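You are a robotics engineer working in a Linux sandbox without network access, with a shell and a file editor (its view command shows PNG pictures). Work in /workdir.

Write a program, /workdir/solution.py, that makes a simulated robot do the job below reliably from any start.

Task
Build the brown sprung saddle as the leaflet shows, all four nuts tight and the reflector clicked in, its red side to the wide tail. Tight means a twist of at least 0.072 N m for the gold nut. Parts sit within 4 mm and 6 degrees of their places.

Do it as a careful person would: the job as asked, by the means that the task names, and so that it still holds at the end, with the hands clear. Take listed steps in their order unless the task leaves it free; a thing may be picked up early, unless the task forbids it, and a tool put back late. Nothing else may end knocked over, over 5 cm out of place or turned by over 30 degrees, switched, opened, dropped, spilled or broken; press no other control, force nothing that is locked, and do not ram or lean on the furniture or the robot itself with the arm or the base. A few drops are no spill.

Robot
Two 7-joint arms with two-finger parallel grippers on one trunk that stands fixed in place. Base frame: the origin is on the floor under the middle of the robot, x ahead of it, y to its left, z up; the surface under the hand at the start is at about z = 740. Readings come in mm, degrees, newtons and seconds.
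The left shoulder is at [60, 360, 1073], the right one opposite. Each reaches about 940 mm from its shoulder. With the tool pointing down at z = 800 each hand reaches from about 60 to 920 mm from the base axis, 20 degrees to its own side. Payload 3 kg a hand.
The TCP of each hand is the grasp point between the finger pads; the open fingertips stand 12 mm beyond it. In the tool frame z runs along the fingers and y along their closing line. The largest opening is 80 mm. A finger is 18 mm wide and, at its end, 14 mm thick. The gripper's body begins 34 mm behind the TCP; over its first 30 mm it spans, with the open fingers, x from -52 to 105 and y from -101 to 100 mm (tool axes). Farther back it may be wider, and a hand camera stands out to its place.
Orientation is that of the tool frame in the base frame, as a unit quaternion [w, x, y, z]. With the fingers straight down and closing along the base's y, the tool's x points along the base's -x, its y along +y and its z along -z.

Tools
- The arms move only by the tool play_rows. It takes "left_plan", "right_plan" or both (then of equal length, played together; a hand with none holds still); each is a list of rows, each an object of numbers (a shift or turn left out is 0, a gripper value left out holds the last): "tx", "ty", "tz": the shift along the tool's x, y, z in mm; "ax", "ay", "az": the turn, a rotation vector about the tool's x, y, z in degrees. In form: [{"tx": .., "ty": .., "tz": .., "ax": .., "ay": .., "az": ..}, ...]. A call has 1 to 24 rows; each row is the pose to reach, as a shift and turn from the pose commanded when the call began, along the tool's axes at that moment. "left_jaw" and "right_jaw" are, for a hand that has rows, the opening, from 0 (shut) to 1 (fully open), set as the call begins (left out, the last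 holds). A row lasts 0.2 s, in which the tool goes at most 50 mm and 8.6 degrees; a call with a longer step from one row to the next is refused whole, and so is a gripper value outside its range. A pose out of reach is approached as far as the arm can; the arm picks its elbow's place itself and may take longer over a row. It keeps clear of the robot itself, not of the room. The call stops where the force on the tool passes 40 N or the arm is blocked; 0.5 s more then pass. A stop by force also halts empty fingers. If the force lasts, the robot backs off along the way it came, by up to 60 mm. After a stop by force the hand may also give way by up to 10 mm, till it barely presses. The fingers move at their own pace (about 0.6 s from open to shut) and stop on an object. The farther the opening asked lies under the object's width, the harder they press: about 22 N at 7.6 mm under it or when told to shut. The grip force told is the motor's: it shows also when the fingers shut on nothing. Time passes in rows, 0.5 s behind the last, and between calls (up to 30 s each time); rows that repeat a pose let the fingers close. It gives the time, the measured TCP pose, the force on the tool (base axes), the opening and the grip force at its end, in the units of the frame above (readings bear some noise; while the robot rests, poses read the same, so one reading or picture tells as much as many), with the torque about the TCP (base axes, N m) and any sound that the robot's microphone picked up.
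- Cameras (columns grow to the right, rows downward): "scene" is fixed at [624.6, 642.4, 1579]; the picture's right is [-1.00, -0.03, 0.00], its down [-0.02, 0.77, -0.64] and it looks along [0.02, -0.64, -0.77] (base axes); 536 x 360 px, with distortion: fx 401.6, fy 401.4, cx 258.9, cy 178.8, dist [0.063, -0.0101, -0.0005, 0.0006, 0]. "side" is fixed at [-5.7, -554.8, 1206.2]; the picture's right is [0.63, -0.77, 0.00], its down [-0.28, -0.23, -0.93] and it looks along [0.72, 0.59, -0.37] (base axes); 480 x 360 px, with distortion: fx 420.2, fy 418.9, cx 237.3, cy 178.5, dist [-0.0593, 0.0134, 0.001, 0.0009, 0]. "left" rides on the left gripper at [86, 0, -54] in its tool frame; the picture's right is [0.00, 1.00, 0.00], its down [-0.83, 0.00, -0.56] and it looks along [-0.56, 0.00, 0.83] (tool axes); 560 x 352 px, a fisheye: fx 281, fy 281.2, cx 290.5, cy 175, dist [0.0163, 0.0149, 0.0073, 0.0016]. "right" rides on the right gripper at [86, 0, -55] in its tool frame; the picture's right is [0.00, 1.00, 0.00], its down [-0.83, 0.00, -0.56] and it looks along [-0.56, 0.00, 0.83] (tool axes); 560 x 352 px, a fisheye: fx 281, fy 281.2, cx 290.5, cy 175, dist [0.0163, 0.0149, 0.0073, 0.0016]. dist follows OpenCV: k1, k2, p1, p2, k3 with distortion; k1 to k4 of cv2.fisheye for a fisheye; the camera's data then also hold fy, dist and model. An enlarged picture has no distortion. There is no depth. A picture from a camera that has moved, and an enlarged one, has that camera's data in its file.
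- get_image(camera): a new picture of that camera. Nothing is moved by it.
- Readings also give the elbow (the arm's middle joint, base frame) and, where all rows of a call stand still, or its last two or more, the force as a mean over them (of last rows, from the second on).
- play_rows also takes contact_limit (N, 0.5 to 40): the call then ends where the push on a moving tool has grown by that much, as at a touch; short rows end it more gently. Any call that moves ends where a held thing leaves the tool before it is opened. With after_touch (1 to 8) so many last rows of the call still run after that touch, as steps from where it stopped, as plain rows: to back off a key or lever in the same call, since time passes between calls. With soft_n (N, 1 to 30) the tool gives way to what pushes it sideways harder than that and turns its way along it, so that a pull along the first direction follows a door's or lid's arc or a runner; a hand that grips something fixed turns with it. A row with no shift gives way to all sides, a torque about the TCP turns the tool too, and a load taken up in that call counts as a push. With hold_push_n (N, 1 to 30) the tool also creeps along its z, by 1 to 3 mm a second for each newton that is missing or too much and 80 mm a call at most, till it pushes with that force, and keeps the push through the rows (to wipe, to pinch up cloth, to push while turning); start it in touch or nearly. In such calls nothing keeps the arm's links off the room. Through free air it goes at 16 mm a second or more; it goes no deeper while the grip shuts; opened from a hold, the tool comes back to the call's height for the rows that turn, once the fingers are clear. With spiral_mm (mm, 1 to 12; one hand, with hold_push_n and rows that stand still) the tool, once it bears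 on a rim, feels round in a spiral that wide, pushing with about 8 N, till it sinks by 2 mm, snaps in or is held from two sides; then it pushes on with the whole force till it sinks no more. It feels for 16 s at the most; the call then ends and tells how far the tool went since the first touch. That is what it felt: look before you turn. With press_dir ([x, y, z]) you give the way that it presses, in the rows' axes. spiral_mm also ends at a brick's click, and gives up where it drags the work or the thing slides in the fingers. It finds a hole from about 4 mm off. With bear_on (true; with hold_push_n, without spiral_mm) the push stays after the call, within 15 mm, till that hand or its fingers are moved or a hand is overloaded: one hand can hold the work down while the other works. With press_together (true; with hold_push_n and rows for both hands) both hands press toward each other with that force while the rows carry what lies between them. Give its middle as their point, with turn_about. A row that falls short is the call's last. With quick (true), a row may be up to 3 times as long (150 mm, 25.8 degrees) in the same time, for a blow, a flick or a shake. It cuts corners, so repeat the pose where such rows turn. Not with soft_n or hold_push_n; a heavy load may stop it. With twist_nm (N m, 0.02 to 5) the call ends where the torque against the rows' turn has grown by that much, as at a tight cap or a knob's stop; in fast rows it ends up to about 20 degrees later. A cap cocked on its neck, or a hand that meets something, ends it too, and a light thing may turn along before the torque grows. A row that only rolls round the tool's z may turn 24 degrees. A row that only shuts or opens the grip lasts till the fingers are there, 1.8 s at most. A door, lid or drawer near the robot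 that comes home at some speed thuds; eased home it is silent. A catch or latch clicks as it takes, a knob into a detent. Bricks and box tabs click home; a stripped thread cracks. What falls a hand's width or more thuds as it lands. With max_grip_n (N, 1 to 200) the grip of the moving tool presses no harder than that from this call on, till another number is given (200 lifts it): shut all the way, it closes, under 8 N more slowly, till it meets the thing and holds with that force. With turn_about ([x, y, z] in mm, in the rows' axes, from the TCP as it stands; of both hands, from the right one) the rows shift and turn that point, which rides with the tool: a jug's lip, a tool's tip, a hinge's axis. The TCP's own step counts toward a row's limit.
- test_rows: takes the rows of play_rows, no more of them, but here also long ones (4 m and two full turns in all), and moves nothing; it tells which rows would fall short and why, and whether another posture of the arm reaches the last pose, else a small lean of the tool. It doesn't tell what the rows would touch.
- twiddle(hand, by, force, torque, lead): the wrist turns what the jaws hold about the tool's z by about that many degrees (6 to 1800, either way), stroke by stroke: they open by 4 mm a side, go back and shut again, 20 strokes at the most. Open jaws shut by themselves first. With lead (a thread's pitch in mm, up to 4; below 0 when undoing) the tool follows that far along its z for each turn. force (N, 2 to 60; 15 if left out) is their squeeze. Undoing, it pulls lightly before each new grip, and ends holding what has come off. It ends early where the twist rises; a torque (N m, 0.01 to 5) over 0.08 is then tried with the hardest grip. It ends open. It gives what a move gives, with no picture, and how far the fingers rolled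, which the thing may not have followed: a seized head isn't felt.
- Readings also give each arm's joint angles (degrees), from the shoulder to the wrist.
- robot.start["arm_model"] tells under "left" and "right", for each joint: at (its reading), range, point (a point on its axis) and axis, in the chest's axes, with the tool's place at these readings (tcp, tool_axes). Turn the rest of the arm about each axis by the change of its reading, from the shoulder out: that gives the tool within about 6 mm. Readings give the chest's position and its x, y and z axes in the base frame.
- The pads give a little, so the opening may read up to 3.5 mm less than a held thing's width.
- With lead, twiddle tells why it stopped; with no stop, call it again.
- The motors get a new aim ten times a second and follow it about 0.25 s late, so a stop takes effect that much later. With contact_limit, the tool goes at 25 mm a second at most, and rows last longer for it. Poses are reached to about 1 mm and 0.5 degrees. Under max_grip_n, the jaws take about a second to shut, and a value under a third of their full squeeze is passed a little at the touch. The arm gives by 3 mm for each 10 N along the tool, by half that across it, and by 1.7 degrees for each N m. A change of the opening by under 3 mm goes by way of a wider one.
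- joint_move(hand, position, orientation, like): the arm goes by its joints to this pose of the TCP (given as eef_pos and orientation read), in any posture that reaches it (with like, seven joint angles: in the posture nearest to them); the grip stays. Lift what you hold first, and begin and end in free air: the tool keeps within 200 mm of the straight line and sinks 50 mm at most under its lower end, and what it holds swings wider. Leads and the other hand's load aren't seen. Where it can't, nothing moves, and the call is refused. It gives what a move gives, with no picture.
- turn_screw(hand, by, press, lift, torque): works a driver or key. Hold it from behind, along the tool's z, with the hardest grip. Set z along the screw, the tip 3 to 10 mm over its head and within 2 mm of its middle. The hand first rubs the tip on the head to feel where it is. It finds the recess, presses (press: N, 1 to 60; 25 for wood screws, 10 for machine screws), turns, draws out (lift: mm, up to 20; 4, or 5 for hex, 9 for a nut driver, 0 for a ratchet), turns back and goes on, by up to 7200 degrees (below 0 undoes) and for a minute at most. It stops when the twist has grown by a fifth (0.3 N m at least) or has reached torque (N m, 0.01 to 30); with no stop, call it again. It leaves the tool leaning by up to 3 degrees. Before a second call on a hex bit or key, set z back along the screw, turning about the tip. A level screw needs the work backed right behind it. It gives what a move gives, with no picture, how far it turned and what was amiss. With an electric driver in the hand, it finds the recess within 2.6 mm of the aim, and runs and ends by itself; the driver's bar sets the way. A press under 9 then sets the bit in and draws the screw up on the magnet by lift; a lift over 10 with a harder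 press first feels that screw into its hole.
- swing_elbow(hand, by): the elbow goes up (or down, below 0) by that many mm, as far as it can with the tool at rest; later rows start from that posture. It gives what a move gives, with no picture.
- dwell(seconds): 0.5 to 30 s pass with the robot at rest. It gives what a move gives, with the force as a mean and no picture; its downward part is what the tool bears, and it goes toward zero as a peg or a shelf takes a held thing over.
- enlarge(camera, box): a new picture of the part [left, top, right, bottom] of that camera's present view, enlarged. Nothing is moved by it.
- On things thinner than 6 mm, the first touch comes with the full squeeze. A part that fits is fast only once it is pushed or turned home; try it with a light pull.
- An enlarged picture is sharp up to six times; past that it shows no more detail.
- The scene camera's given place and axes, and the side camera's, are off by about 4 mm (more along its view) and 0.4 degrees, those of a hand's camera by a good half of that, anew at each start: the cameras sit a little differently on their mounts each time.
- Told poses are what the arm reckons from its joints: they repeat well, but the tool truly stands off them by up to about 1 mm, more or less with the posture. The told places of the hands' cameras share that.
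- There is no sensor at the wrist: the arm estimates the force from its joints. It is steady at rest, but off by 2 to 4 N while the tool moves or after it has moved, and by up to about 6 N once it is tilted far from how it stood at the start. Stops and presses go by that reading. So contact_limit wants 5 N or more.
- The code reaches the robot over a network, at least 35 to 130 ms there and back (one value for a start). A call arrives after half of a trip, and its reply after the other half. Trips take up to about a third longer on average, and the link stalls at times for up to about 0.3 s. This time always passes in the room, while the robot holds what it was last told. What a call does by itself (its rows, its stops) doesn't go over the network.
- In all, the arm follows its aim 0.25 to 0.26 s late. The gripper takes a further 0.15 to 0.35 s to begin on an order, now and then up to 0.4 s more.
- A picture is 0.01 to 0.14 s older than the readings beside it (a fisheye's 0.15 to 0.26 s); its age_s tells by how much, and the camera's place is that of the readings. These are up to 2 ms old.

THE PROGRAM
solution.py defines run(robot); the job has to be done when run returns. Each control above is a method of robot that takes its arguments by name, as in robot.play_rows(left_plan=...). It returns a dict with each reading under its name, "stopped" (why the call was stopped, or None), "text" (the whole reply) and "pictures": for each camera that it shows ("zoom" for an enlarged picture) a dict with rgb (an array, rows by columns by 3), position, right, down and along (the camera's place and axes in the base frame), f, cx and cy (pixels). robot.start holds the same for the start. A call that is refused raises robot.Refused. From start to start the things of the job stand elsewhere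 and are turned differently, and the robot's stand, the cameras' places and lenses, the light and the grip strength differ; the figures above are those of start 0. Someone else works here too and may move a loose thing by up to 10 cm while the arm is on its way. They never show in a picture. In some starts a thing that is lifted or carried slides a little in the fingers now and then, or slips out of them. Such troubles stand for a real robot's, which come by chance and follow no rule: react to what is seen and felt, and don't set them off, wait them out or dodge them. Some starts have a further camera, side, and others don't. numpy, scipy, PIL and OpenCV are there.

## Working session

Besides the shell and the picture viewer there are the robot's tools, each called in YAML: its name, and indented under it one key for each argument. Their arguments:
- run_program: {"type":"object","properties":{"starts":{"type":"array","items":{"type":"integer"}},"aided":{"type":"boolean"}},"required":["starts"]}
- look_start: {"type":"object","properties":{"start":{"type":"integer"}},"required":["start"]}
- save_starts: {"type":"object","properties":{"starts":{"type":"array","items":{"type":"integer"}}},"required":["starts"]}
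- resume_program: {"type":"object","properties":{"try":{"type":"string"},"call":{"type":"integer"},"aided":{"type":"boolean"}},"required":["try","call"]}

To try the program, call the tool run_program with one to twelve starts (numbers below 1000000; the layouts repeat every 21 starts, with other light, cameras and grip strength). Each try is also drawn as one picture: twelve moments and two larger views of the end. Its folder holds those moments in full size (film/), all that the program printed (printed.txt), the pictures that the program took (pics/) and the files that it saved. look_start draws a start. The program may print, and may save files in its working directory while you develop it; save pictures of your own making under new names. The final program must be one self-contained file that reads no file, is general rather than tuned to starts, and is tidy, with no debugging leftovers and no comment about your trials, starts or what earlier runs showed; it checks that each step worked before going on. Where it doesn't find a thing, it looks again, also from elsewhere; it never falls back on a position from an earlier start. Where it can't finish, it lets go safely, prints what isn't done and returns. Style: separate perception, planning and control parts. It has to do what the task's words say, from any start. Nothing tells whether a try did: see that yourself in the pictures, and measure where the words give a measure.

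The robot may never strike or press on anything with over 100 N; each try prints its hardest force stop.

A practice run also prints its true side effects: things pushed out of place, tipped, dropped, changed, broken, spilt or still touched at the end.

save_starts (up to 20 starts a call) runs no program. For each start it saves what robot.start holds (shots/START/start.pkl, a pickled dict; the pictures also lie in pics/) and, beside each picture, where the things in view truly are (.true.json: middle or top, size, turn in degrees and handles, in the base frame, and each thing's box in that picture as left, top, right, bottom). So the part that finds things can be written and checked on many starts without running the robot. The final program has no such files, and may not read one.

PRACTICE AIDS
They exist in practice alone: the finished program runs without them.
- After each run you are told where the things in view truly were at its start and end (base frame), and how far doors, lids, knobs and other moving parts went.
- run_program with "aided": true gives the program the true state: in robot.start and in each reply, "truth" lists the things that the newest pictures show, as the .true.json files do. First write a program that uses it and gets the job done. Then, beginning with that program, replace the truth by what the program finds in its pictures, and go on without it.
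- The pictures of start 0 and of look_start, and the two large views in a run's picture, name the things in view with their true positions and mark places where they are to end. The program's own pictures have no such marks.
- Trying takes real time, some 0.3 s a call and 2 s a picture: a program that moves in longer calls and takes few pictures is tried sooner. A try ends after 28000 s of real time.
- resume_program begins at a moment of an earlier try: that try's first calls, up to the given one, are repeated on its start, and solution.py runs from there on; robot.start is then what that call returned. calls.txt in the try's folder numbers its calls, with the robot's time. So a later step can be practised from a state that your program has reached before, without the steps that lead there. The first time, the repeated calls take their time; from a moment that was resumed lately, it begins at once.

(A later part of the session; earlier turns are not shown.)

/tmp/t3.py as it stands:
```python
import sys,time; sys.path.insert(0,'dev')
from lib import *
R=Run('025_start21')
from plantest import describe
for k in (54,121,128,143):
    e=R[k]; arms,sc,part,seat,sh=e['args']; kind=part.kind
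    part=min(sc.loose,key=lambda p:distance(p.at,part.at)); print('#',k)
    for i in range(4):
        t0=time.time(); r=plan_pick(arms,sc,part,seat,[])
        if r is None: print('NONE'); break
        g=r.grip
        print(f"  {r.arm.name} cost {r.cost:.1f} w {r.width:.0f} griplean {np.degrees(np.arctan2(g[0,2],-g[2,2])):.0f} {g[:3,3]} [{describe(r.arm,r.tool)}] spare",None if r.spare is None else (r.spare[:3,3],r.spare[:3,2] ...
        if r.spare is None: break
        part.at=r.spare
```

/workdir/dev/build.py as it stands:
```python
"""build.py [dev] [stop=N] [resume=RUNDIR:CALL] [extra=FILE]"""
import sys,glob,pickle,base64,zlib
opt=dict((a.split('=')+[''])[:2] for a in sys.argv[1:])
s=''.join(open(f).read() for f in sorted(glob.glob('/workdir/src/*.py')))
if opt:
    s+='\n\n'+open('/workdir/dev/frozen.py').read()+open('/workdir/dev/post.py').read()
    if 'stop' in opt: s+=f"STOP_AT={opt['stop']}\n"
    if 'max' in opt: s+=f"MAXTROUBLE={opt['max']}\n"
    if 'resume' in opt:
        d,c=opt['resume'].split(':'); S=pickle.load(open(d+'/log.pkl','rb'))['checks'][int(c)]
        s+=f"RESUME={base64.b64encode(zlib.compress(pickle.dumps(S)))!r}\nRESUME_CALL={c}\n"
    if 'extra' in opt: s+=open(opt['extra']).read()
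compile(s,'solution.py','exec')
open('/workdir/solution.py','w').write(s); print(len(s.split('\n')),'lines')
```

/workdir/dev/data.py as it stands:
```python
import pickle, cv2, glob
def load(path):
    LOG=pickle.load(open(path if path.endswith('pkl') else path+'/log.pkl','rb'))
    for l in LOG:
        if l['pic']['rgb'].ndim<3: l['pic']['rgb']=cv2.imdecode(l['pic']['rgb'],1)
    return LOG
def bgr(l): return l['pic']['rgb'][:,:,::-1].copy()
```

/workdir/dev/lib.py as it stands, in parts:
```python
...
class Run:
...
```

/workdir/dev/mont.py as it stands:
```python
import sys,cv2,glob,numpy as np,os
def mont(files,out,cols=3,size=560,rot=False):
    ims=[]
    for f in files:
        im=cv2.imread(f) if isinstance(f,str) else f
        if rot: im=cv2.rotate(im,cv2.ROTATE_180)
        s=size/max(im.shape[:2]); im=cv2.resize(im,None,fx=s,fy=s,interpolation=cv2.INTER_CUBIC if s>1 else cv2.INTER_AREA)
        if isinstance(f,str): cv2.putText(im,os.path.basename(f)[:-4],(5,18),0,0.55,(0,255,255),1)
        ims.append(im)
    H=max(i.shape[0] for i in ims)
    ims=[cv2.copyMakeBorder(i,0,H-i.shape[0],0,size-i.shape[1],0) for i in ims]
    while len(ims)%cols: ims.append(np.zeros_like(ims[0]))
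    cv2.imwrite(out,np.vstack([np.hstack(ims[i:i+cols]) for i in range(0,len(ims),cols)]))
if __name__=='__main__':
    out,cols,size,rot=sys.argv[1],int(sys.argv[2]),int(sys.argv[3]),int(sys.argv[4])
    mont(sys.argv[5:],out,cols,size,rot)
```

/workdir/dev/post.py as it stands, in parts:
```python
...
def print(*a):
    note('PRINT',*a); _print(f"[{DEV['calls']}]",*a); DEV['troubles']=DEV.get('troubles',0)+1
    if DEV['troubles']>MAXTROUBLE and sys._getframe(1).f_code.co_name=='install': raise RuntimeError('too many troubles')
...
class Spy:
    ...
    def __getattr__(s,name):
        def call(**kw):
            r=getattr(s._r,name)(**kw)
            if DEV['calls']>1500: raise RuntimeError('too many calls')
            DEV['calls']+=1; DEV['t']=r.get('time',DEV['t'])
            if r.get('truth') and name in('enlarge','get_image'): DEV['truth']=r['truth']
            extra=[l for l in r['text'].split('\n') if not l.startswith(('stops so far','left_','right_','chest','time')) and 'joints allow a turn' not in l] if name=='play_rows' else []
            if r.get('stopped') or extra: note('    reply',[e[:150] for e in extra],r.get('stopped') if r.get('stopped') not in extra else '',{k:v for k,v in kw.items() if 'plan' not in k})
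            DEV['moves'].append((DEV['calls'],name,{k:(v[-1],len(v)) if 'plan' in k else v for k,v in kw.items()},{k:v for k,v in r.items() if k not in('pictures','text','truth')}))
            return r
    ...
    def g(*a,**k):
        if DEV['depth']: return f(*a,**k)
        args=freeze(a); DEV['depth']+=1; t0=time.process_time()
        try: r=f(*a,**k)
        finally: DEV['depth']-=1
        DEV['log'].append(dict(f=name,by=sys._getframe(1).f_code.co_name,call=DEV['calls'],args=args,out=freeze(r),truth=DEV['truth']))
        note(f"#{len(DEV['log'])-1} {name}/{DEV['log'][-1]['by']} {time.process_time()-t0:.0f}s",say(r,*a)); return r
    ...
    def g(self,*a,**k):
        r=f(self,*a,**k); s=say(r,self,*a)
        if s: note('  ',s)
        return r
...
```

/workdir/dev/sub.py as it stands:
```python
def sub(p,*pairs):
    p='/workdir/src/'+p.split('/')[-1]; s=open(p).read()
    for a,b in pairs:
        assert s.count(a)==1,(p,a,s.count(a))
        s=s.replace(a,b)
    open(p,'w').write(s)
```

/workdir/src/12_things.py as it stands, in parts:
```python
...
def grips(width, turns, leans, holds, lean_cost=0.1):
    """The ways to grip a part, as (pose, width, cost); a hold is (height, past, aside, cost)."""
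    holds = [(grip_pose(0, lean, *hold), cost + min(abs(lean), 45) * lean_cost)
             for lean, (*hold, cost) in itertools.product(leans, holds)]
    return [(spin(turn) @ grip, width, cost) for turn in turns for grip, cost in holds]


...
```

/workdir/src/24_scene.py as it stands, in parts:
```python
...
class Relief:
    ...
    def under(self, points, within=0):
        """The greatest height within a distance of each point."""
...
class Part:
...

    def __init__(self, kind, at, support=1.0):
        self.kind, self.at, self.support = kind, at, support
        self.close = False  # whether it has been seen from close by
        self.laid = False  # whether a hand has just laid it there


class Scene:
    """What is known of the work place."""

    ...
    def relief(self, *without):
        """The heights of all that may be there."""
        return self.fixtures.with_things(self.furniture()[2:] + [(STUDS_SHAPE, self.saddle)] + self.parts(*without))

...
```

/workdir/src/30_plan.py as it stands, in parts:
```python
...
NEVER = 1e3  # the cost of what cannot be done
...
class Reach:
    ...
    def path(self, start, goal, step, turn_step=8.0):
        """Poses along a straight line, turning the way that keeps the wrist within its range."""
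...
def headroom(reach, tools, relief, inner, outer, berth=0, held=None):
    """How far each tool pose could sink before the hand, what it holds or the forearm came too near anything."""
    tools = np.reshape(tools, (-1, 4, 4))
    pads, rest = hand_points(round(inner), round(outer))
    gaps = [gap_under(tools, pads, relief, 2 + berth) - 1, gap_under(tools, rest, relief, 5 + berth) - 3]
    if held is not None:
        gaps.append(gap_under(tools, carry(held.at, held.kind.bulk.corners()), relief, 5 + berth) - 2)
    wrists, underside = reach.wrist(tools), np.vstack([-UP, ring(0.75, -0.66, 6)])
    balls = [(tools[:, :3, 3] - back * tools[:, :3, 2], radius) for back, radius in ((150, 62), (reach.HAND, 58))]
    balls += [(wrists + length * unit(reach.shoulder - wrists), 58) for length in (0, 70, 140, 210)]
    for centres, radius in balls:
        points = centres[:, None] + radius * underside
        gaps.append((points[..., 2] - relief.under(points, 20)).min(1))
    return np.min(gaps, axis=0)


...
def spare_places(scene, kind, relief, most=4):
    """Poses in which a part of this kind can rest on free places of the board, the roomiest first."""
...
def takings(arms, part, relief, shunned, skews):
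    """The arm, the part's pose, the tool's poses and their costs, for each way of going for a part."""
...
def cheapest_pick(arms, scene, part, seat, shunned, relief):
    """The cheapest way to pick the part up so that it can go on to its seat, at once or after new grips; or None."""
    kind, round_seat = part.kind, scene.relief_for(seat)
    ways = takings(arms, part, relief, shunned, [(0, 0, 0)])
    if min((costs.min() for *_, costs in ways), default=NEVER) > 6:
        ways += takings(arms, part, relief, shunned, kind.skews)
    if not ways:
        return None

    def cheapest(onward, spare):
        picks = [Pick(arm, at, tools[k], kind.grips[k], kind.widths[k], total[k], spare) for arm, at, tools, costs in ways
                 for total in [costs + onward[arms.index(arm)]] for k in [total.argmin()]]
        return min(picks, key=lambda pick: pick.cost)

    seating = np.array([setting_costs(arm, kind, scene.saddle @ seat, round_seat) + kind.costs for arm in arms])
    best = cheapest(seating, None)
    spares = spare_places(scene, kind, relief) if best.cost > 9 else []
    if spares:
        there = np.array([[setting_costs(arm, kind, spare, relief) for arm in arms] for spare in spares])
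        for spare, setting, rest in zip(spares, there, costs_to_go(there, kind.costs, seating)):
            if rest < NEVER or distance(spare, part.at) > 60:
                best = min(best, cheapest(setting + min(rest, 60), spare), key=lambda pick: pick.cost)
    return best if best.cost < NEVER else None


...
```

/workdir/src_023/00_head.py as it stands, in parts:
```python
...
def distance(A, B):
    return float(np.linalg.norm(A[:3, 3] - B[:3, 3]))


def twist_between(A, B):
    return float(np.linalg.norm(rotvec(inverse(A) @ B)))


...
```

```bash
cd /workdir && cat > /tmp/t4.py <<'EOF'
import sys,time; sys.path.insert(0,'dev')
from lib import *
R=Run('025_start21')
e=R[128]; arms,sc,part,seat,sh=e['args']; kind=part.kind
part=min(sc.loose,key=lambda p:distance(p.at,part.at)); rel=sc.relief(part); a=arms[1]
lean=np.array([np.degrees(np.arctan2(g[0,2],-g[2,2])) for g in kind.grips])
for arm,_,tools,c in takings(arms,part,rel,[],[(0,0,0)]):
    for i in np.flatnonzero((lean<-35)&(lean>-50)&(c<NEVER+100)):
        if tools[i][2,0]>0 and arm is a and kind.widths[i]>50: print(round(lean[i],1),kind.grips[i][:3,3],round(c[i],1),[headroom(a.reach,tools[i],rel,57.6,67.6,b).round(1) for b in(-2,0,2,4)],tools[i][2,:3])
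EOF
python3 /tmp/t4.py
```

```text
-38.0 [ 1.85 -0.   11.36] 1004.6 [array([-43.8]), array([-43.8]), array([-43.8]), array([-43.8])] [ 0.8 -0.  -0.6]
-38.0 [ 4.31 -0.   18.52] 1006.1 [array([-50.3]), array([-50.3]), array([-50.3]), array([-50.3])] [ 0.8 -0.  -0.6]
-38.0 [10.71 -0.   13.59] 1006.1 [array([-43.3]), array([-43.3]), array([-43.3]), array([-43.3])] [ 0.8 -0.  -0.6]
-38.0 [ 2.83 -0.   19.75] 1006.1 [array([-51.8]), array([-51.8]), array([-51.8]), array([-51.8])] [ 0.8 -0.  -0.6]
-38.0 [ 9.48 -0.   17.01] 1007.6 [array([-44.6]), array([-44.6]), array([-44.6]), array([-44.6])] [ 0.8 -0.  -0.6]
-38.0 [ 1.6  -0.   23.17] 1007.6 [array([-53.1]), array([-53.1]), array([-53.1]), array([-53.1])] [ 0.8 -0.  -0.6]
-38.0 [10.71 -0.   17.59] 1007.6 [array([-43.9]), array([-43.9]), array([-43.9]), array([-43.9])] [ 0.8 -0.  -0.6]
-38.0 [ 2.83 -0.   23.75] 1007.6 [array([-51.9]), array([-51.9]), array([-51.9]), array([-51.9])] [ 0.8 -0.  -0.6]
-45.0 [ 2.12 -0.   11.12] 1005.3 [array([-8.]), array([-8.]), array([-8.]), array([-8.])] [ 0.72 -0.   -0.69]
-45.0 [ 4.95 -0.   17.95] 1006.8 [array([-16.3]), array([-16.3]), array([-16.3]), array([-16.3])] [ 0.72 -0.   -0.69]
-45.0 [11.31 -0.   12.24] 6.8 [array([1.2]), array([1.2]), array([1.2]), array([1.2])] [ 0.72 -0.   -0.69]
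-45.0 [ 4.24 -0.   19.31] 1006.8 [array([-17.1]), array([-17.1]), array([-17.1]), array([-17.1])] [ 0.72 -0.   -0.69]
-45.0 [ 9.9  -0.   15.83] 1008.3 [array([-0.3]), array([-0.3]), array([-0.3]), array([-0.3])] [ 0.72 -0.   -0.69]
-45.0 [ 2.83 -0.   22.9 ] 1008.3 [array([-18.6]), array([-18.6]), array([-18.6]), array([-18.6])] [ 0.72 -0.   -0.69]
-45.0 [11.31 -0.   16.24] 1008.3 [array([-9.7]), array([-9.7]), array([-9.7]), array([-9.7])] [ 0.72 -0.   -0.69]
-45.0 [ 4.24 -0.   23.31] 1008.3 [array([-17.2]), array([-17.2]), array([-17.2]), array([-17.2])] [ 0.72 -0.   -0.69]
-40.5 [10.95 -0.   13.12] 1006.3 [array([-22.4]), array([-22.4]), array([-22.4]), array([-22.4])] [ 0.78 -0.   -0.63]
-40.5 [ 3.34 -0.   19.61] 1006.3 [array([-43.6]), array([-43.6]), array([-43.6]), array([-43.6])] [ 0.78 -0.   -0.63]
-40.5 [ 9.65 -0.   16.6 ] 1007.8 [array([-29.]), array([-29.]), array([-29.]), array([-29.])] [ 0.78 -0.   -0.63]
-40.5 [ 2.04 -0.   23.09] 1007.8 [array([-45.]), array([-45.]), array([-45.]), array([-45.])] [ 0.78 -0.   -0.63]
-40.5 [10.95 -0.   17.12] 1007.8 [array([-28.2]), array([-28.2]), array([-28.2]), array([-28.2])] [ 0.78 -0.   -0.63]
-40.5 [ 3.34 -0.   23.61] 1007.8 [array([-44.3]), array([-44.3]), array([-44.3]), array([-44.3])] [ 0.78 -0.   -0.63]
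-42.5 [11.12 -0.   12.73] 1006.5 [array([-16.7]), array([-16.7]), array([-16.7]), array([-16.7])] [ 0.75 -0.   -0.66]
-42.5 [ 3.75 -0.   19.49] 1006.5 [array([-24.2]), array([-24.2]), array([-24.2]), array([-24.2])] [ 0.75 -0.   -0.66]
-42.5 [ 9.77 -0.   16.26] 1008.0 [array([-18.1]), array([-18.1]), array([-18.1]), array([-18.1])] [ 0.75 -0.   -0.66]
-42.5 [ 2.39 -0.   23.01] 1008.0 [array([-32.7]), array([-32.7]), array([-32.7]), array([-32.7])] [ 0.75 -0.   -0.66]
-42.5 [11.12 -0.   16.73] 1008.0 [array([-16.8]), array([-16.8]), array([-16.8]), array([-16.8])] [ 0.75 -0.   -0.66]
-42.5 [ 3.75 -0.   23.49] 1008.0 [array([-31.4]), array([-31.4]), array([-31.4]), array([-31.4])] [ 0.75 -0.   -0.66]
```

```bash
cd /workdir && cat > /tmp/e3.py <<'EOF'
import sys; sys.path.insert(0,'dev')
from sub import sub
sub('30_plan.py',
('''relief.under(points, 20)).min(1))''','''relief.under(points, 20 + 2 * max(berth, 0))).min(1))'''),
('''    spares = spare_places(scene, kind, relief) if best.cost > 9 else []
    if spares:
''','''    spares = [spare for spare in (spare_places(scene, kind, relief) if best.cost > 9 else ())
              if distance(spare, part.at) > 15 or twist_between(spare, part.at) > 15]
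    if spares:
'''))
EOF
python3 /tmp/e3.py && python3 /tmp/t3.py && (python3 dev/plantest.py 0 1 2 3 4 5 6 7 8 9 > /tmp/pl0.txt 2>&1 & python3 dev/plantest.py 10 11 12 13 14 15 16 17 18 19 > /tmp/pl1.txt 2>&1; wait); grep -hE "==|NONE|STAGE|Error|cost (1[0-9]|[2-9][0-9])" /tmp/pl0.txt /tmp/pl1.txt | cut -c1-200
```

```text
# 54
  right cost 25.8 w 40 griplean -90 [9.36 1.65 0.  ] [lean 7 turn 89 str 680] spare (array([ 593. , -299. ,  757.4]), array([-0.5 ,  0.87,  0.  ])) 6.5s
  right cost 11.8 w 56 griplean -40 [10.95 -0.   13.12] [lean 49 turn 120 str 439] spare (array([ 593. , -299. ,  771.4]), array([0., 0., 1.])) 2.9s
  right cost 0.6 w 56 griplean 0 [ 0.  0. 12.] [lean 0 turn -60 str 456] spare None 0.3s
# 121
  right cost 16.9 w 40 griplean -90 [9.5 0.  0. ] [lean 2 turn -32 str 649] spare (array([ 593. , -299. ,  757.4]), array([-0.5 ,  0.87,  0.  ])) 2.8s
  right cost 11.0 w 56 griplean -40 [10.95 -0.   13.12] [lean 49 turn 120 str 439] spare (array([ 593. , -299. ,  771.4]), array([0., 0., 1.])) 2.8s
  right cost 1.5 w 56 griplean 0 [ 0.  0. 12.] [lean 0 turn -0 str 456] spare None 0.3s
# 128
  right cost 16.6 w 40 griplean -90 [9.5 0.  0. ] [lean 1 turn 0 str 460] spare (array([ 593. , -299. ,  757.4]), array([-0.5 ,  0.87,  0.  ])) 2.7s
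  right cost 11.0 w 56 griplean -40 [10.95 -0.   13.12] [lean 49 turn 120 str 439] spare (array([ 593. , -299. ,  771.4]), array([0., 0., 1.])) 2.7s
  right cost 1.5 w 56 griplean 0 [ 0.  0. 12.] [lean 0 turn -0 str 456] spare None 0.3s
# 143
  right cost 16.5 w 40 griplean -90 [9.5 0.  0. ] [lean 1 turn -0 str 653] spare (array([ 593. , -299. ,  757.4]), array([-0.5 ,  0.87,  0.  ])) 2.5s
  right cost 11.0 w 56 griplean -40 [10.95 -0.   13.12] [lean 49 turn 120 str 439] spare (array([ 593. , -299. ,  771.4]), array([0., 0., 1.])) 2.6s
  right cost 1.5 w 56 griplean 0 [ 0.  0. 12.] [lean 0 turn -0 str 456] spare None 0.2s
== layout 0 [690.   0.] 14
== layout 1 [ 640. -100.] 14
  STAGE reflector right tilt 90 cost 17.7 [lean 13 turn -13 str 676] skew 0 to [ -98. -298.  -72.] axis [1. 0. 0.] 5.0s
  STAGE reflector right tilt 90 cost 8.6 [lean 49 turn 0 str 605] skew 0 to [-97. 222. -58.] axis [0. 0. 1.] 5.0s
== layout 2 [690. -50.] 14
  STAGE large cap right tilt 15 cost 9.9 [lean 27 turn 119 str 694] skew 0 to [ -98. -298.  -72.] axis [0. 0. 1.] 2.1s
  STAGE reflector left tilt 0 cost 33.6 [lean 32 turn -108 str 711] skew 38 to [-97. 222. -58.] axis [0. 0. 1.] 3.4s
== layout 3 [690. -50.] 14
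== layout 4 [ 690. -100.] 14
  STAGE reflector right tilt 0 cost 8.2 [lean 10 turn -9 str 694] skew 0 to [-97. 222. -58.] axis [0. 0. 1.] 3.4s
== layout 5 [540.  50.] 14
== layout 6 [590. -50.] 14
== layout 7 [ 740. -100.] 14
== layout 8 [ 640. -100.] 14
  NONE small cap [(array([172., -22., -81.]), 20)]
== layout 9 [690. -50.] 14
== layout 10 [690.   0.] 14
  NONE large cap [(array([184.,  87., -84.]), 0)]
== layout 11 [740.   0.] 14
  STAGE reflector right tilt 0 cost 11.2 [lean 20 turn 159 str 694] skew 14 to [ -98. -298.  -58.] axis [0. 0. 1.] 4.8s
== layout 12 [590.   0.] 14
== layout 13 [640.  50.] 14
  STAGE reflector right tilt 0 cost 7.3 [lean 0 turn 63 str 415] skew 0 to [  97. -297.  -58.] axis [0. 0. 1.] 3.7s
== layout 14 [690.  50.] 14
== layout 15 [690.   0.] 14
  slim spring right tilt 0 cost 15.2 skew 8 vant 5.8 [lean 21 turn 164 str 703] 1.2s set [lean 20 turn 140 str 683]
  slim spring right tilt 90 cost 13.2 skew 0 vant 5.1 [lean 38 turn 187 str 659] 1.2s set [lean 52 turn 100 str 652]
== layout 16 [ 540. -100.] 14
== layout 17 [ 690. -100.] 14
  slim spring right tilt 90 cost 13.3 skew 0 vant 4.8 [lean 38 turn 182 str 656] 1.2s set [lean 52 turn 100 str 636]
== layout 18 [590.  50.] 14
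== layout 19 [540. 100.] 14
```

```bash
cd /workdir && grep -h "reflector" runs/02[123]_start*/dev.txt | grep -c . ; for d in runs/02[123]_start*; do echo $d $(awk '/========= reflector/{f=1} f' $d/dev.txt | grep -E "plan_pick/choose|PRINT" | sed 's/.*cost/cost/' | cut -c1-75 | head -4 | tr '\n' '|'); done; grep -A3 "layout 1 " /tmp/pl0.txt | head -3; grep reflector /tmp/pl0.txt | head -8
```

```text
657
runs/021_start1 cost 20.8 right lean 12 turn -13 str 673 griplean 103 skew 0 spare True|cost 12.6 right lean 39 turn 60 str 683 griplean 52 skew 0 spare False|[851 1516s] PRINT reflector: it does not go down onto its seat|cost 13.2 right lean 39 turn 121 str 659 griplean 52 skew 0 spare False|
runs/021_start10 cost 0.5 right lean 1 turn -50 str 556 griplean 0 skew 0 spare False|[802 1397s] PRINT The saddle is built.|
runs/021_start11 cost 11.5 right lean 19 turn 158 str 698 griplean 20 skew 14 spare True|[876 1599s] PRINT reflector: the fingers did not close on it as they should|cost 12.5 right lean 20 turn -6 str 692 griplean 20 skew 8 spare True|[888 1627s] PRINT reflector: the fingers did not close on it as they should|
runs/021_start15 cost 0.2 right lean 1 turn -22 str 484 griplean 0 skew 0 spare False|[827 1494s] PRINT The saddle is built.|
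runs/021_start17
runs/021_start19 cost 1.5 right lean 2 turn 3 str 559 griplean 0 skew 0 spare False|[784 1436s] PRINT The saddle is built.|
runs/021_start2 cost 32.9 left lean 32 turn -108 str 712 griplean 5 skew 38 spare True|[807 1478s] PRINT reflector: the fingers met something on their way down|cost 37.5 left lean 32 turn -117 str 711 griplean 5 skew 43 spare True|cost 1.0 left lean 1 turn -59 str 482 griplean 0 skew 0 spare False|
runs/021_start4
runs/021_start6 cost 2.9 right lean 9 turn 94 str 355 griplean 10 skew 0 spare False|[781 1383s] PRINT The saddle is built.|
runs/021_start7 cost 1.1 right lean 1 turn 104 str 604 griplean 0 skew 0 spare False|[783 1394s] PRINT The saddle is built.|
runs/021_start8 cost 0.1 right lean 1 turn -4 str 655 griplean 0 skew 0 spare False|[880 1732s] PRINT The saddle is built.|
runs/021_start9 cost 0.5 right lean 1 turn 154 str 414 griplean 0 skew 0 spare False|[869 1556s] PRINT The saddle is built.|
runs/022_start1 cost 22.7 right lean 12 turn -13 str 680 griplean 103 skew 0 spare True|cost 10.0 right lean 53 turn 181 str 531 griplean 38 skew 0 spare True|cost 0.0 right lean 1 turn -0 str 602 griplean 0 skew 0 spare False|[827 1553s] PRINT The saddle is built.|
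runs/022_start11 cost 11.6 right lean 19 turn 158 str 698 griplean 20 skew 14 spare True|cost 0.2 right lean 1 turn 14 str 505 griplean 0 skew 0 spare False|[881 1691s] PRINT The saddle is built.|
runs/023_start12 cost 0.3 right lean 1 turn -14 str 604 griplean 0 skew 0 spare False|[823 1582s] PRINT The saddle is built.|
runs/023_start13 cost 8.2 right lean 2 turn 63 str 413 griplean 0 skew 0 spare True|cost 1.0 right lean 1 turn 60 str 606 griplean 0 skew 0 spare False|[859 1530s] PRINT The saddle is built.|
runs/023_start14 cost 1.8 right lean 1 turn 47 str 703 griplean 0 skew 0 spare False|[862 1561s] PRINT The saddle is built.|
runs/023_start16 cost 1.3 right lean 1 turn 30 str 582 griplean 0 skew 0 spare False|[798 1519s] PRINT The saddle is built.|
runs/023_start17 cost 3.7 right lean 9 turn 15 str 699 griplean 10 skew 0 spare False|[850 1617s] PRINT The saddle is built.|
runs/023_start18 cost 2.1 right lean 11 turn 174 str 348 griplean 10 skew 0 spare False|[794 1456s] PRINT The saddle is built.|
runs/023_start21 [940 1731s] #263 plan_pick/choose 0s [ 784.5 -162.3 756.5] NONE|[950 1766s] #275 plan_pick/choose 3s [ 804.5 -162.8 756.2] NONE|[959 1805s] #287 plan_pick/choose 2s [ 811.1 -146.9 755.8] NONE|[967 1847s] #306 plan_pick/choose 2s [ 810.7 -148. 756.8] NONE|
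runs/023_start24 cost 1.3 right lean 0 turn 41 str 617 griplean 0 skew 0 spare False|[852 1545s] PRINT reflector: it has slipped out of the fingers|cost 4.0 right lean 11 turn 103 str 529 griplean 0 skew 0 spare False|[942 1883s] PRINT reflector: it is not to be seen where it was|
runs/023_start26 cost 0.9 right lean 0 turn 105 str 342 griplean 0 skew 0 spare False|[853 1532s] PRINT The saddle is built.|
runs/023_start31 cost 0.6 right lean 2 turn -50 str 549 griplean 0 skew 0 spare False|[816 1563s] PRINT The saddle is built.|
runs/023_start4 cost 9.5 right lean 10 turn -9 str 695 griplean 10 skew 0 spare True|[806 1490s] PRINT reflector: it is not to be seen where it was|cost 8.9 right lean 10 turn 171 str 695 griplean 10 skew 0 spare True|cost 0.1 right lean 1 turn 0 str 639 griplean 0 skew 0 spare False|
runs/023_start40 cost 1.6 right lean 1 turn 3 str 568 griplean 0 skew 0 spare False|[856 1598s] PRINT The saddle is built.|
== layout 1 [ 640. -100.] 14
  wide spring left  tilt 0 cost 1.5 skew 0 vant 3.8 [lean 0 turn -3 str 402] 0.8s set [lean 0 turn 0 str 571]
  wide spring left  tilt 0 cost 0.0 skew 0 vant 3.8 [lean 0 turn -4 str 426] 0.8s set [lean 0 turn -0 str 644]
  reflector   right tilt 0 cost 2.8 skew 0 vant 3.0 [lean 0 turn 151 str 689] 0.3s set [lean 0 turn 180 str 546]
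  STAGE reflector right tilt 90 cost 17.7 [lean 13 turn -13 str 676] skew 0 to [ -98. -298.  -72.] axis [1. 0. 0.] 5.0s
  STAGE reflector right tilt 90 cost 8.6 [lean 49 turn 0 str 605] skew 0 to [-97. 222. -58.] axis [0. 0. 1.] 5.0s
  reflector   right tilt 90 cost 0.0 skew 0 vant 2.8 [lean 0 turn 0 str 600] 5.0s set [lean 0 turn 0 str 451]
  STAGE reflector left tilt 0 cost 33.6 [lean 32 turn -108 str 711] skew 38 to [-97. 222. -58.] axis [0. 0. 1.] 3.4s
  reflector   left  tilt 0 cost 0.8 skew 0 vant 6.8 [lean 0 turn -90 str 484] 3.4s set [lean 0 turn -0 str 576]
  reflector   right tilt 0 cost 1.9 skew 0 vant 2.3 [lean 0 turn 41 str 615] 0.3s set [lean 0 turn 180 str 519]
  STAGE reflector right tilt 0 cost 8.2 [lean 10 turn -9 str 694] skew 0 to [-97. 222. -58.] axis [0. 0. 1.] 3.4s
```

```bash
cd /workdir && python3 dev/build.py dev resume=runs/023_start21:926 max=3
```

```text
2227 lines
```

resume_program:
  try: "023_start21"
  call: 926
  aided: true

```text
start 21: the program ran to its end; ended at 1731 s after 52 calls; force stops 0; side effects: none; picture: runs/026_start21/film.png
truly, at the start (base frame, mm): wide coil spring middle [593.0, 236.0, 775.0], turned -177.0 degrees; large spring cap middle [641.0, 168.0, 761.0], turned -73.0 degrees; wide coil spring middle [557.0, 320.0, 775.0], turned -168.0 degrees; large spring cap middle [625.0, 298.0, 758.0], turned 167.0 degrees; slim coil spring middle [633.0, -316.0, 775.0], turned 6.0 degrees; small spring cap middle [862.0, -226.0, 749.0], turned -54.0 degrees; slim coil spring middle [629.0, -222.0, 775.0], turned 28.0 degrees; small spring cap middle [551.0, -338.0, 758.0], turned 81.0 degrees; rail frame middle [765.0, 245.0, 770.0], turned -90.0 degrees; gold nut middle [700.0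, -190.0, 768.0], turned -90.0 degrees; gold nut middle [700.0, -245.0, 768.0], turned -73.0 degrees; gold nut middle [752.0, -190.0, 768.0], turned -56.0 degrees; gold nut middle [752.0, -245.0, 768.0], turned -39.0 degrees; tail reflector middle [808.0, -170.0, 772.0], turned -119.0 degrees; brown saddle middle [690.0, 0.0, 825.0], turned -90.0 degrees; saddle work board middle [690.0, 0.0, 777.0], turned -90.0 degrees
truly, at the end (base frame, mm): wide coil spring middle [638.0, 60.0, 853.0], turned 177.0 degrees; large spring cap middle [629.0, -50.0, 877.0], turned -79.0 degrees; wide coil spring middle [628.0, -49.0, 853.0], turned -173.0 degrees; large spring cap middle [638.0, 60.0, 877.0], turned 163.0 degrees; slim coil spring middle [752.0, 28.0, 853.0], turned 1.0 degrees; small spring cap middle [747.0, -37.0, 877.0], turned -58.0 degrees; slim coil spring middle [747.0, -37.0, 853.0], turned 38.0 degrees; small spring cap middle [752.0, 28.0, 877.0], turned 77.0 degrees; rail frame middle [690.0, 0.0, 892.0], turned -94.0 degrees; gold nut middle [753.0, 28.0, 893.0], turned -43.0 degrees; gold nut middle [637.0, 60.0, 893.0], turned -44.0 degrees; gold nut middle [747.0, -38.0, 893.0], turned -47.0 degrees; gold nut middle [628.0, -50.0, 893.0], turned -89.0 degrees; tail reflector middle [786.0, -161.0, 757.0], turned -114.0 degrees; brown saddle middle [692.0, 0.0, 825.0], turned -95.0 degrees; saddle work board middle [690.0, 0.0, 777.0], turned -90.0 degrees
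^^^^
  File "solution.py", line 2072, in run
    while steps and builder.install(*steps[0]):
                    ~~~~~~~~~~~~~~~^^^^^^^^^^^
  File "solution.py", line 2200, in install
    return _install(self,kind,seat)
  File "solution.py", line 1802, in install
    part = self.scene.on(kind, seat) or self.bring(kind, seat)
                                        ~~~~~~~~~~^^^^^^^^^^^^
  File "solution.py", line 1821, in bring
    part, pick = self.choose(kind, seat)
                 ~~~~~~~~~~~^^^^^^^^^^^^
  File "solution.py", line 1835, in choose
    least = kind.doubtful if lead.laid else least
                             ^^^^^^^^^
AttributeError: 'Part' object has no attribute 'laid'

calls 978 time 1730.9
```

```bash
cd /workdir && python3 dev/build.py && d=$(ls -d runs/* | tail -1) && echo $d && grep -E "plan_pick/choose|plan_drag|PRINT|polished|jaws|fit_held" $d/dev.txt | cut -c1-190 | head -50
```

```text
2078 lines
runs/026_start21
[935 1667s]    jaws 11.9 grip 35.3 F [-1.8, -2.8, 3.0] off [0.1 0.1 0.7]
[945 1682s]    jaws 12.2 grip 35.8 F [0.7, -1.0, 1.9] off [ 0.1  0.8 -0. ]
[955 1696s]    jaws 12.2 grip 35.6 F [-0.4, 0.4, 0.9] off [0.2 0.4 0.3]
[965 1710s]    jaws 12.2 grip 34.5 F [-0.1, -0.9, 0.8] off [ 0.1  0.2 -0.3]
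[975 1726s]    jaws 12.2 grip 35.4 F [-1.3, -1.3, 2.3] off [0.8 0.2 0.5]
```

```bash
cd /workdir && python3 - <<'EOF'
import sys; sys.path.insert(0,'dev')
from sub import sub
sub('24_scene.py',
('''    def __init__(self, kind, at, support=1.0):
        self.kind, self.at, self.support = kind, at, support
        self.close = False  # whether it has been seen from close by
        self.laid = False  # whether a hand has just laid it there
''','''    close = False  # whether it has been seen from close by
    laid = False  # whether a hand has just laid it there

    def __init__(self, kind, at, support=1.0):
        self.kind, self.at, self.support = kind, at, support
'''))
EOF
python3 dev/build.py dev resume=runs/023_start21:926 max=3
```

```text
2228 lines
```

resume_program:
  try: "023_start21"
  call: 926
  aided: true

```text
start 21: the program ran to its end; ended at 2068 s after 142 calls; force stops 0; side effects: none; picture: runs/027_start21/film.png
truly, at the start (base frame, mm): wide coil spring middle [593.0, 236.0, 775.0], turned -177.0 degrees; large spring cap middle [641.0, 168.0, 761.0], turned -73.0 degrees; wide coil spring middle [557.0, 320.0, 775.0], turned -168.0 degrees; large spring cap middle [625.0, 298.0, 758.0], turned 167.0 degrees; slim coil spring middle [633.0, -316.0, 775.0], turned 6.0 degrees; small spring cap middle [862.0, -226.0, 749.0], turned -54.0 degrees; slim coil spring middle [629.0, -222.0, 775.0], turned 28.0 degrees; small spring cap middle [551.0, -338.0, 758.0], turned 81.0 degrees; rail frame middle [765.0, 245.0, 770.0], turned -90.0 degrees; gold nut middle [700.0, -190.0, 768.0], turned -90.0 degrees; gold nut middle [700.0, -245.0, 768.0], turned -73.0 degrees; gold nut middle [752.0, -190.0, 768.0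], turned -56.0 degrees; gold nut middle [752.0, -245.0, 768.0], turned -39.0 degrees; tail reflector middle [808.0, -170.0, 772.0], turned -119.0 degrees; brown saddle middle [690.0, 0.0, 825.0], turned -90.0 degrees; saddle work board middle [690.0, 0.0, 777.0], turned -90.0 degrees
truly, at the end (base frame, mm): wide coil spring middle [639.0, 61.0, 853.0], turned 176.0 degrees; large spring cap middle [629.0, -49.0, 877.0], turned -79.0 degrees; wide coil spring middle [628.0, -49.0, 853.0], turned -174.0 degrees; large spring cap middle [638.0, 60.0, 877.0], turned 163.0 degrees; slim coil spring middle [753.0, 28.0, 853.0], turned 1.0 degrees; small spring cap middle [747.0, -37.0, 877.0], turned -58.0 degrees; slim coil spring middle [747.0, -37.0, 853.0], turned 38.0 degrees; small spring cap middle [753.0, 28.0, 877.0], turned 76.0 degrees; rail frame middle [690.0, 1.0, 892.0], turned -95.0 degrees; gold nut middle [754.0, 28.0, 893.0], turned -97.0 degrees; gold nut middle [638.0, 60.0, 893.0], turned -46.0 degrees; gold nut middle [748.0, -38.0, 893.0], turned -83.0 degrees; gold nut middle [628.0, -49.0, 893.0], turned -85.0 degrees; tail reflector middle [585.0, 10.0, 850.0], turned -96.0 degrees
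[1068] The saddle is built.
calls 1068 time 2067.8
```

```bash
cd /workdir && python3 dev/build.py && d=$(ls -d runs/* | tail -1) && echo $d && awk '/========= reflector/{f=1} f' $d/dev.txt | grep -E "plan_pick/choose|plan_drag|PRINT|polished|jaws|fit_held|ease" | cut -c1-190 | head -60
```

```text
2079 lines
runs/027_start21
[1016 1882s] #44 polished/inspect 1s reflector [ 785.  -162.3  758.4] tilt 91 sup 0.55 err [-1.  -1.3  1.4] truetilt 90 dyaw -110 moved [-0.  0.  0.]
[1016 1882s] #45 plan_pick/choose 10s [ 785.  -162.3  758.4] cost 25.1 right lean 3 turn 89 str 661 griplean 90 skew 22 spare True
[1020 1907s]    ease True short [-0.   0.3 -0.3] F [-0.1, -2.0, 1.4] w 57.7
[1021 1909s]    jaws 39.5 grip 35.5 F [0.8, -0.4, 0.8] off [0.2 0.1 0.1]
[1024 1916s]    ease False short [-0.2  0.5  4.7] F [1.3, -1.1, 1.6] w 39.2
[1025 1917s]    ease False short [-0.1  0.4  4.7] F [-0.7, -0.3, 1.3] w 39.2
[1031 1954s] #56 polished/inspect 1s reflector [ 587.2 -302.1  757.6] tilt 92 sup 0.52 err [ 0.2 -0.1  0.6] truetilt 90 dyaw -175 moved [-0.  0.  0.]
[1031 1954s] #57 plan_pick/choose 4s [ 587.2 -302.1  757.6] cost 10.7 right lean 49 turn 117 str 438 griplean 42 skew 0 spare True
[1035 1969s]    ease True short [-0.7  0.2  0.4] F [1.9, -0.3, 3.7] w 67.9
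[1036 1971s]    jaws 55.3 grip 35.0 F [0.8, -0.8, 3.6] off [-0.7  0.1  0.4]
[1039 1979s]    ease False short [ 0.3 -0.1  6.4] F [-0.6, 0.6, 0.4] w 55.3
[1040 1980s]    ease False short [0.1 0.2 6.4] F [-0.7, -0.4, 0.4] w 55.3
[1048 2022s] #68 polished/inspect 1s reflector [ 591.4 -298.   771. ] tilt 1 sup 0.49 err [-0.6  0.  -1. ] truetilt 0 dyaw 1 moved [0. 0. 0.]
[1048 2022s] #69 plan_pick/choose 0s [ 591.4 -298.   771. ] cost 1.3 right lean 1 turn 31 str 457 griplean 0 skew 0 spare False
[1052 2031s]    ease True short [0.5 0.3 0.1] F [-0.7, 0.4, 0.4] w 67.9
[1053 2032s]    jaws 55.6 grip 34.2 F [-0.4, -1.0, 3.7] off [0.5 0.5 0.2]
[1059 2043s] #71 fit_held/line_up 2s moved [-0.3 -0.1  0.8] axis [-0.6  2.1  0. ] reflector [560.   27.2 872.9] tilt 2 sup 0.78 err [-1.   0.2 -1.1] truetilt 1 dyaw 1
[1063 2051s] #73 fit_held/line_up 2s moved [ 0. -0.  0.] axis [-0.   0.3 -0. ] reflector [557.8 -12.2 894.4] tilt 0 sup 0.78 err [-1.2  0.8 -0.6] truetilt 4 dyaw 1
[1065 2059s]    ease False short [0.5 0.3 8.9] F [-0.7, -1.5, 1.4] w 55.6
[1068 2068s] PRINT The saddle is built.
```

```bash
cd /workdir && sed -i "s/DEV\['calls'\]>1500/DEV['calls']>1700/" dev/post.py && python3 dev/build.py dev max=12
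```

```text
2226 lines
```

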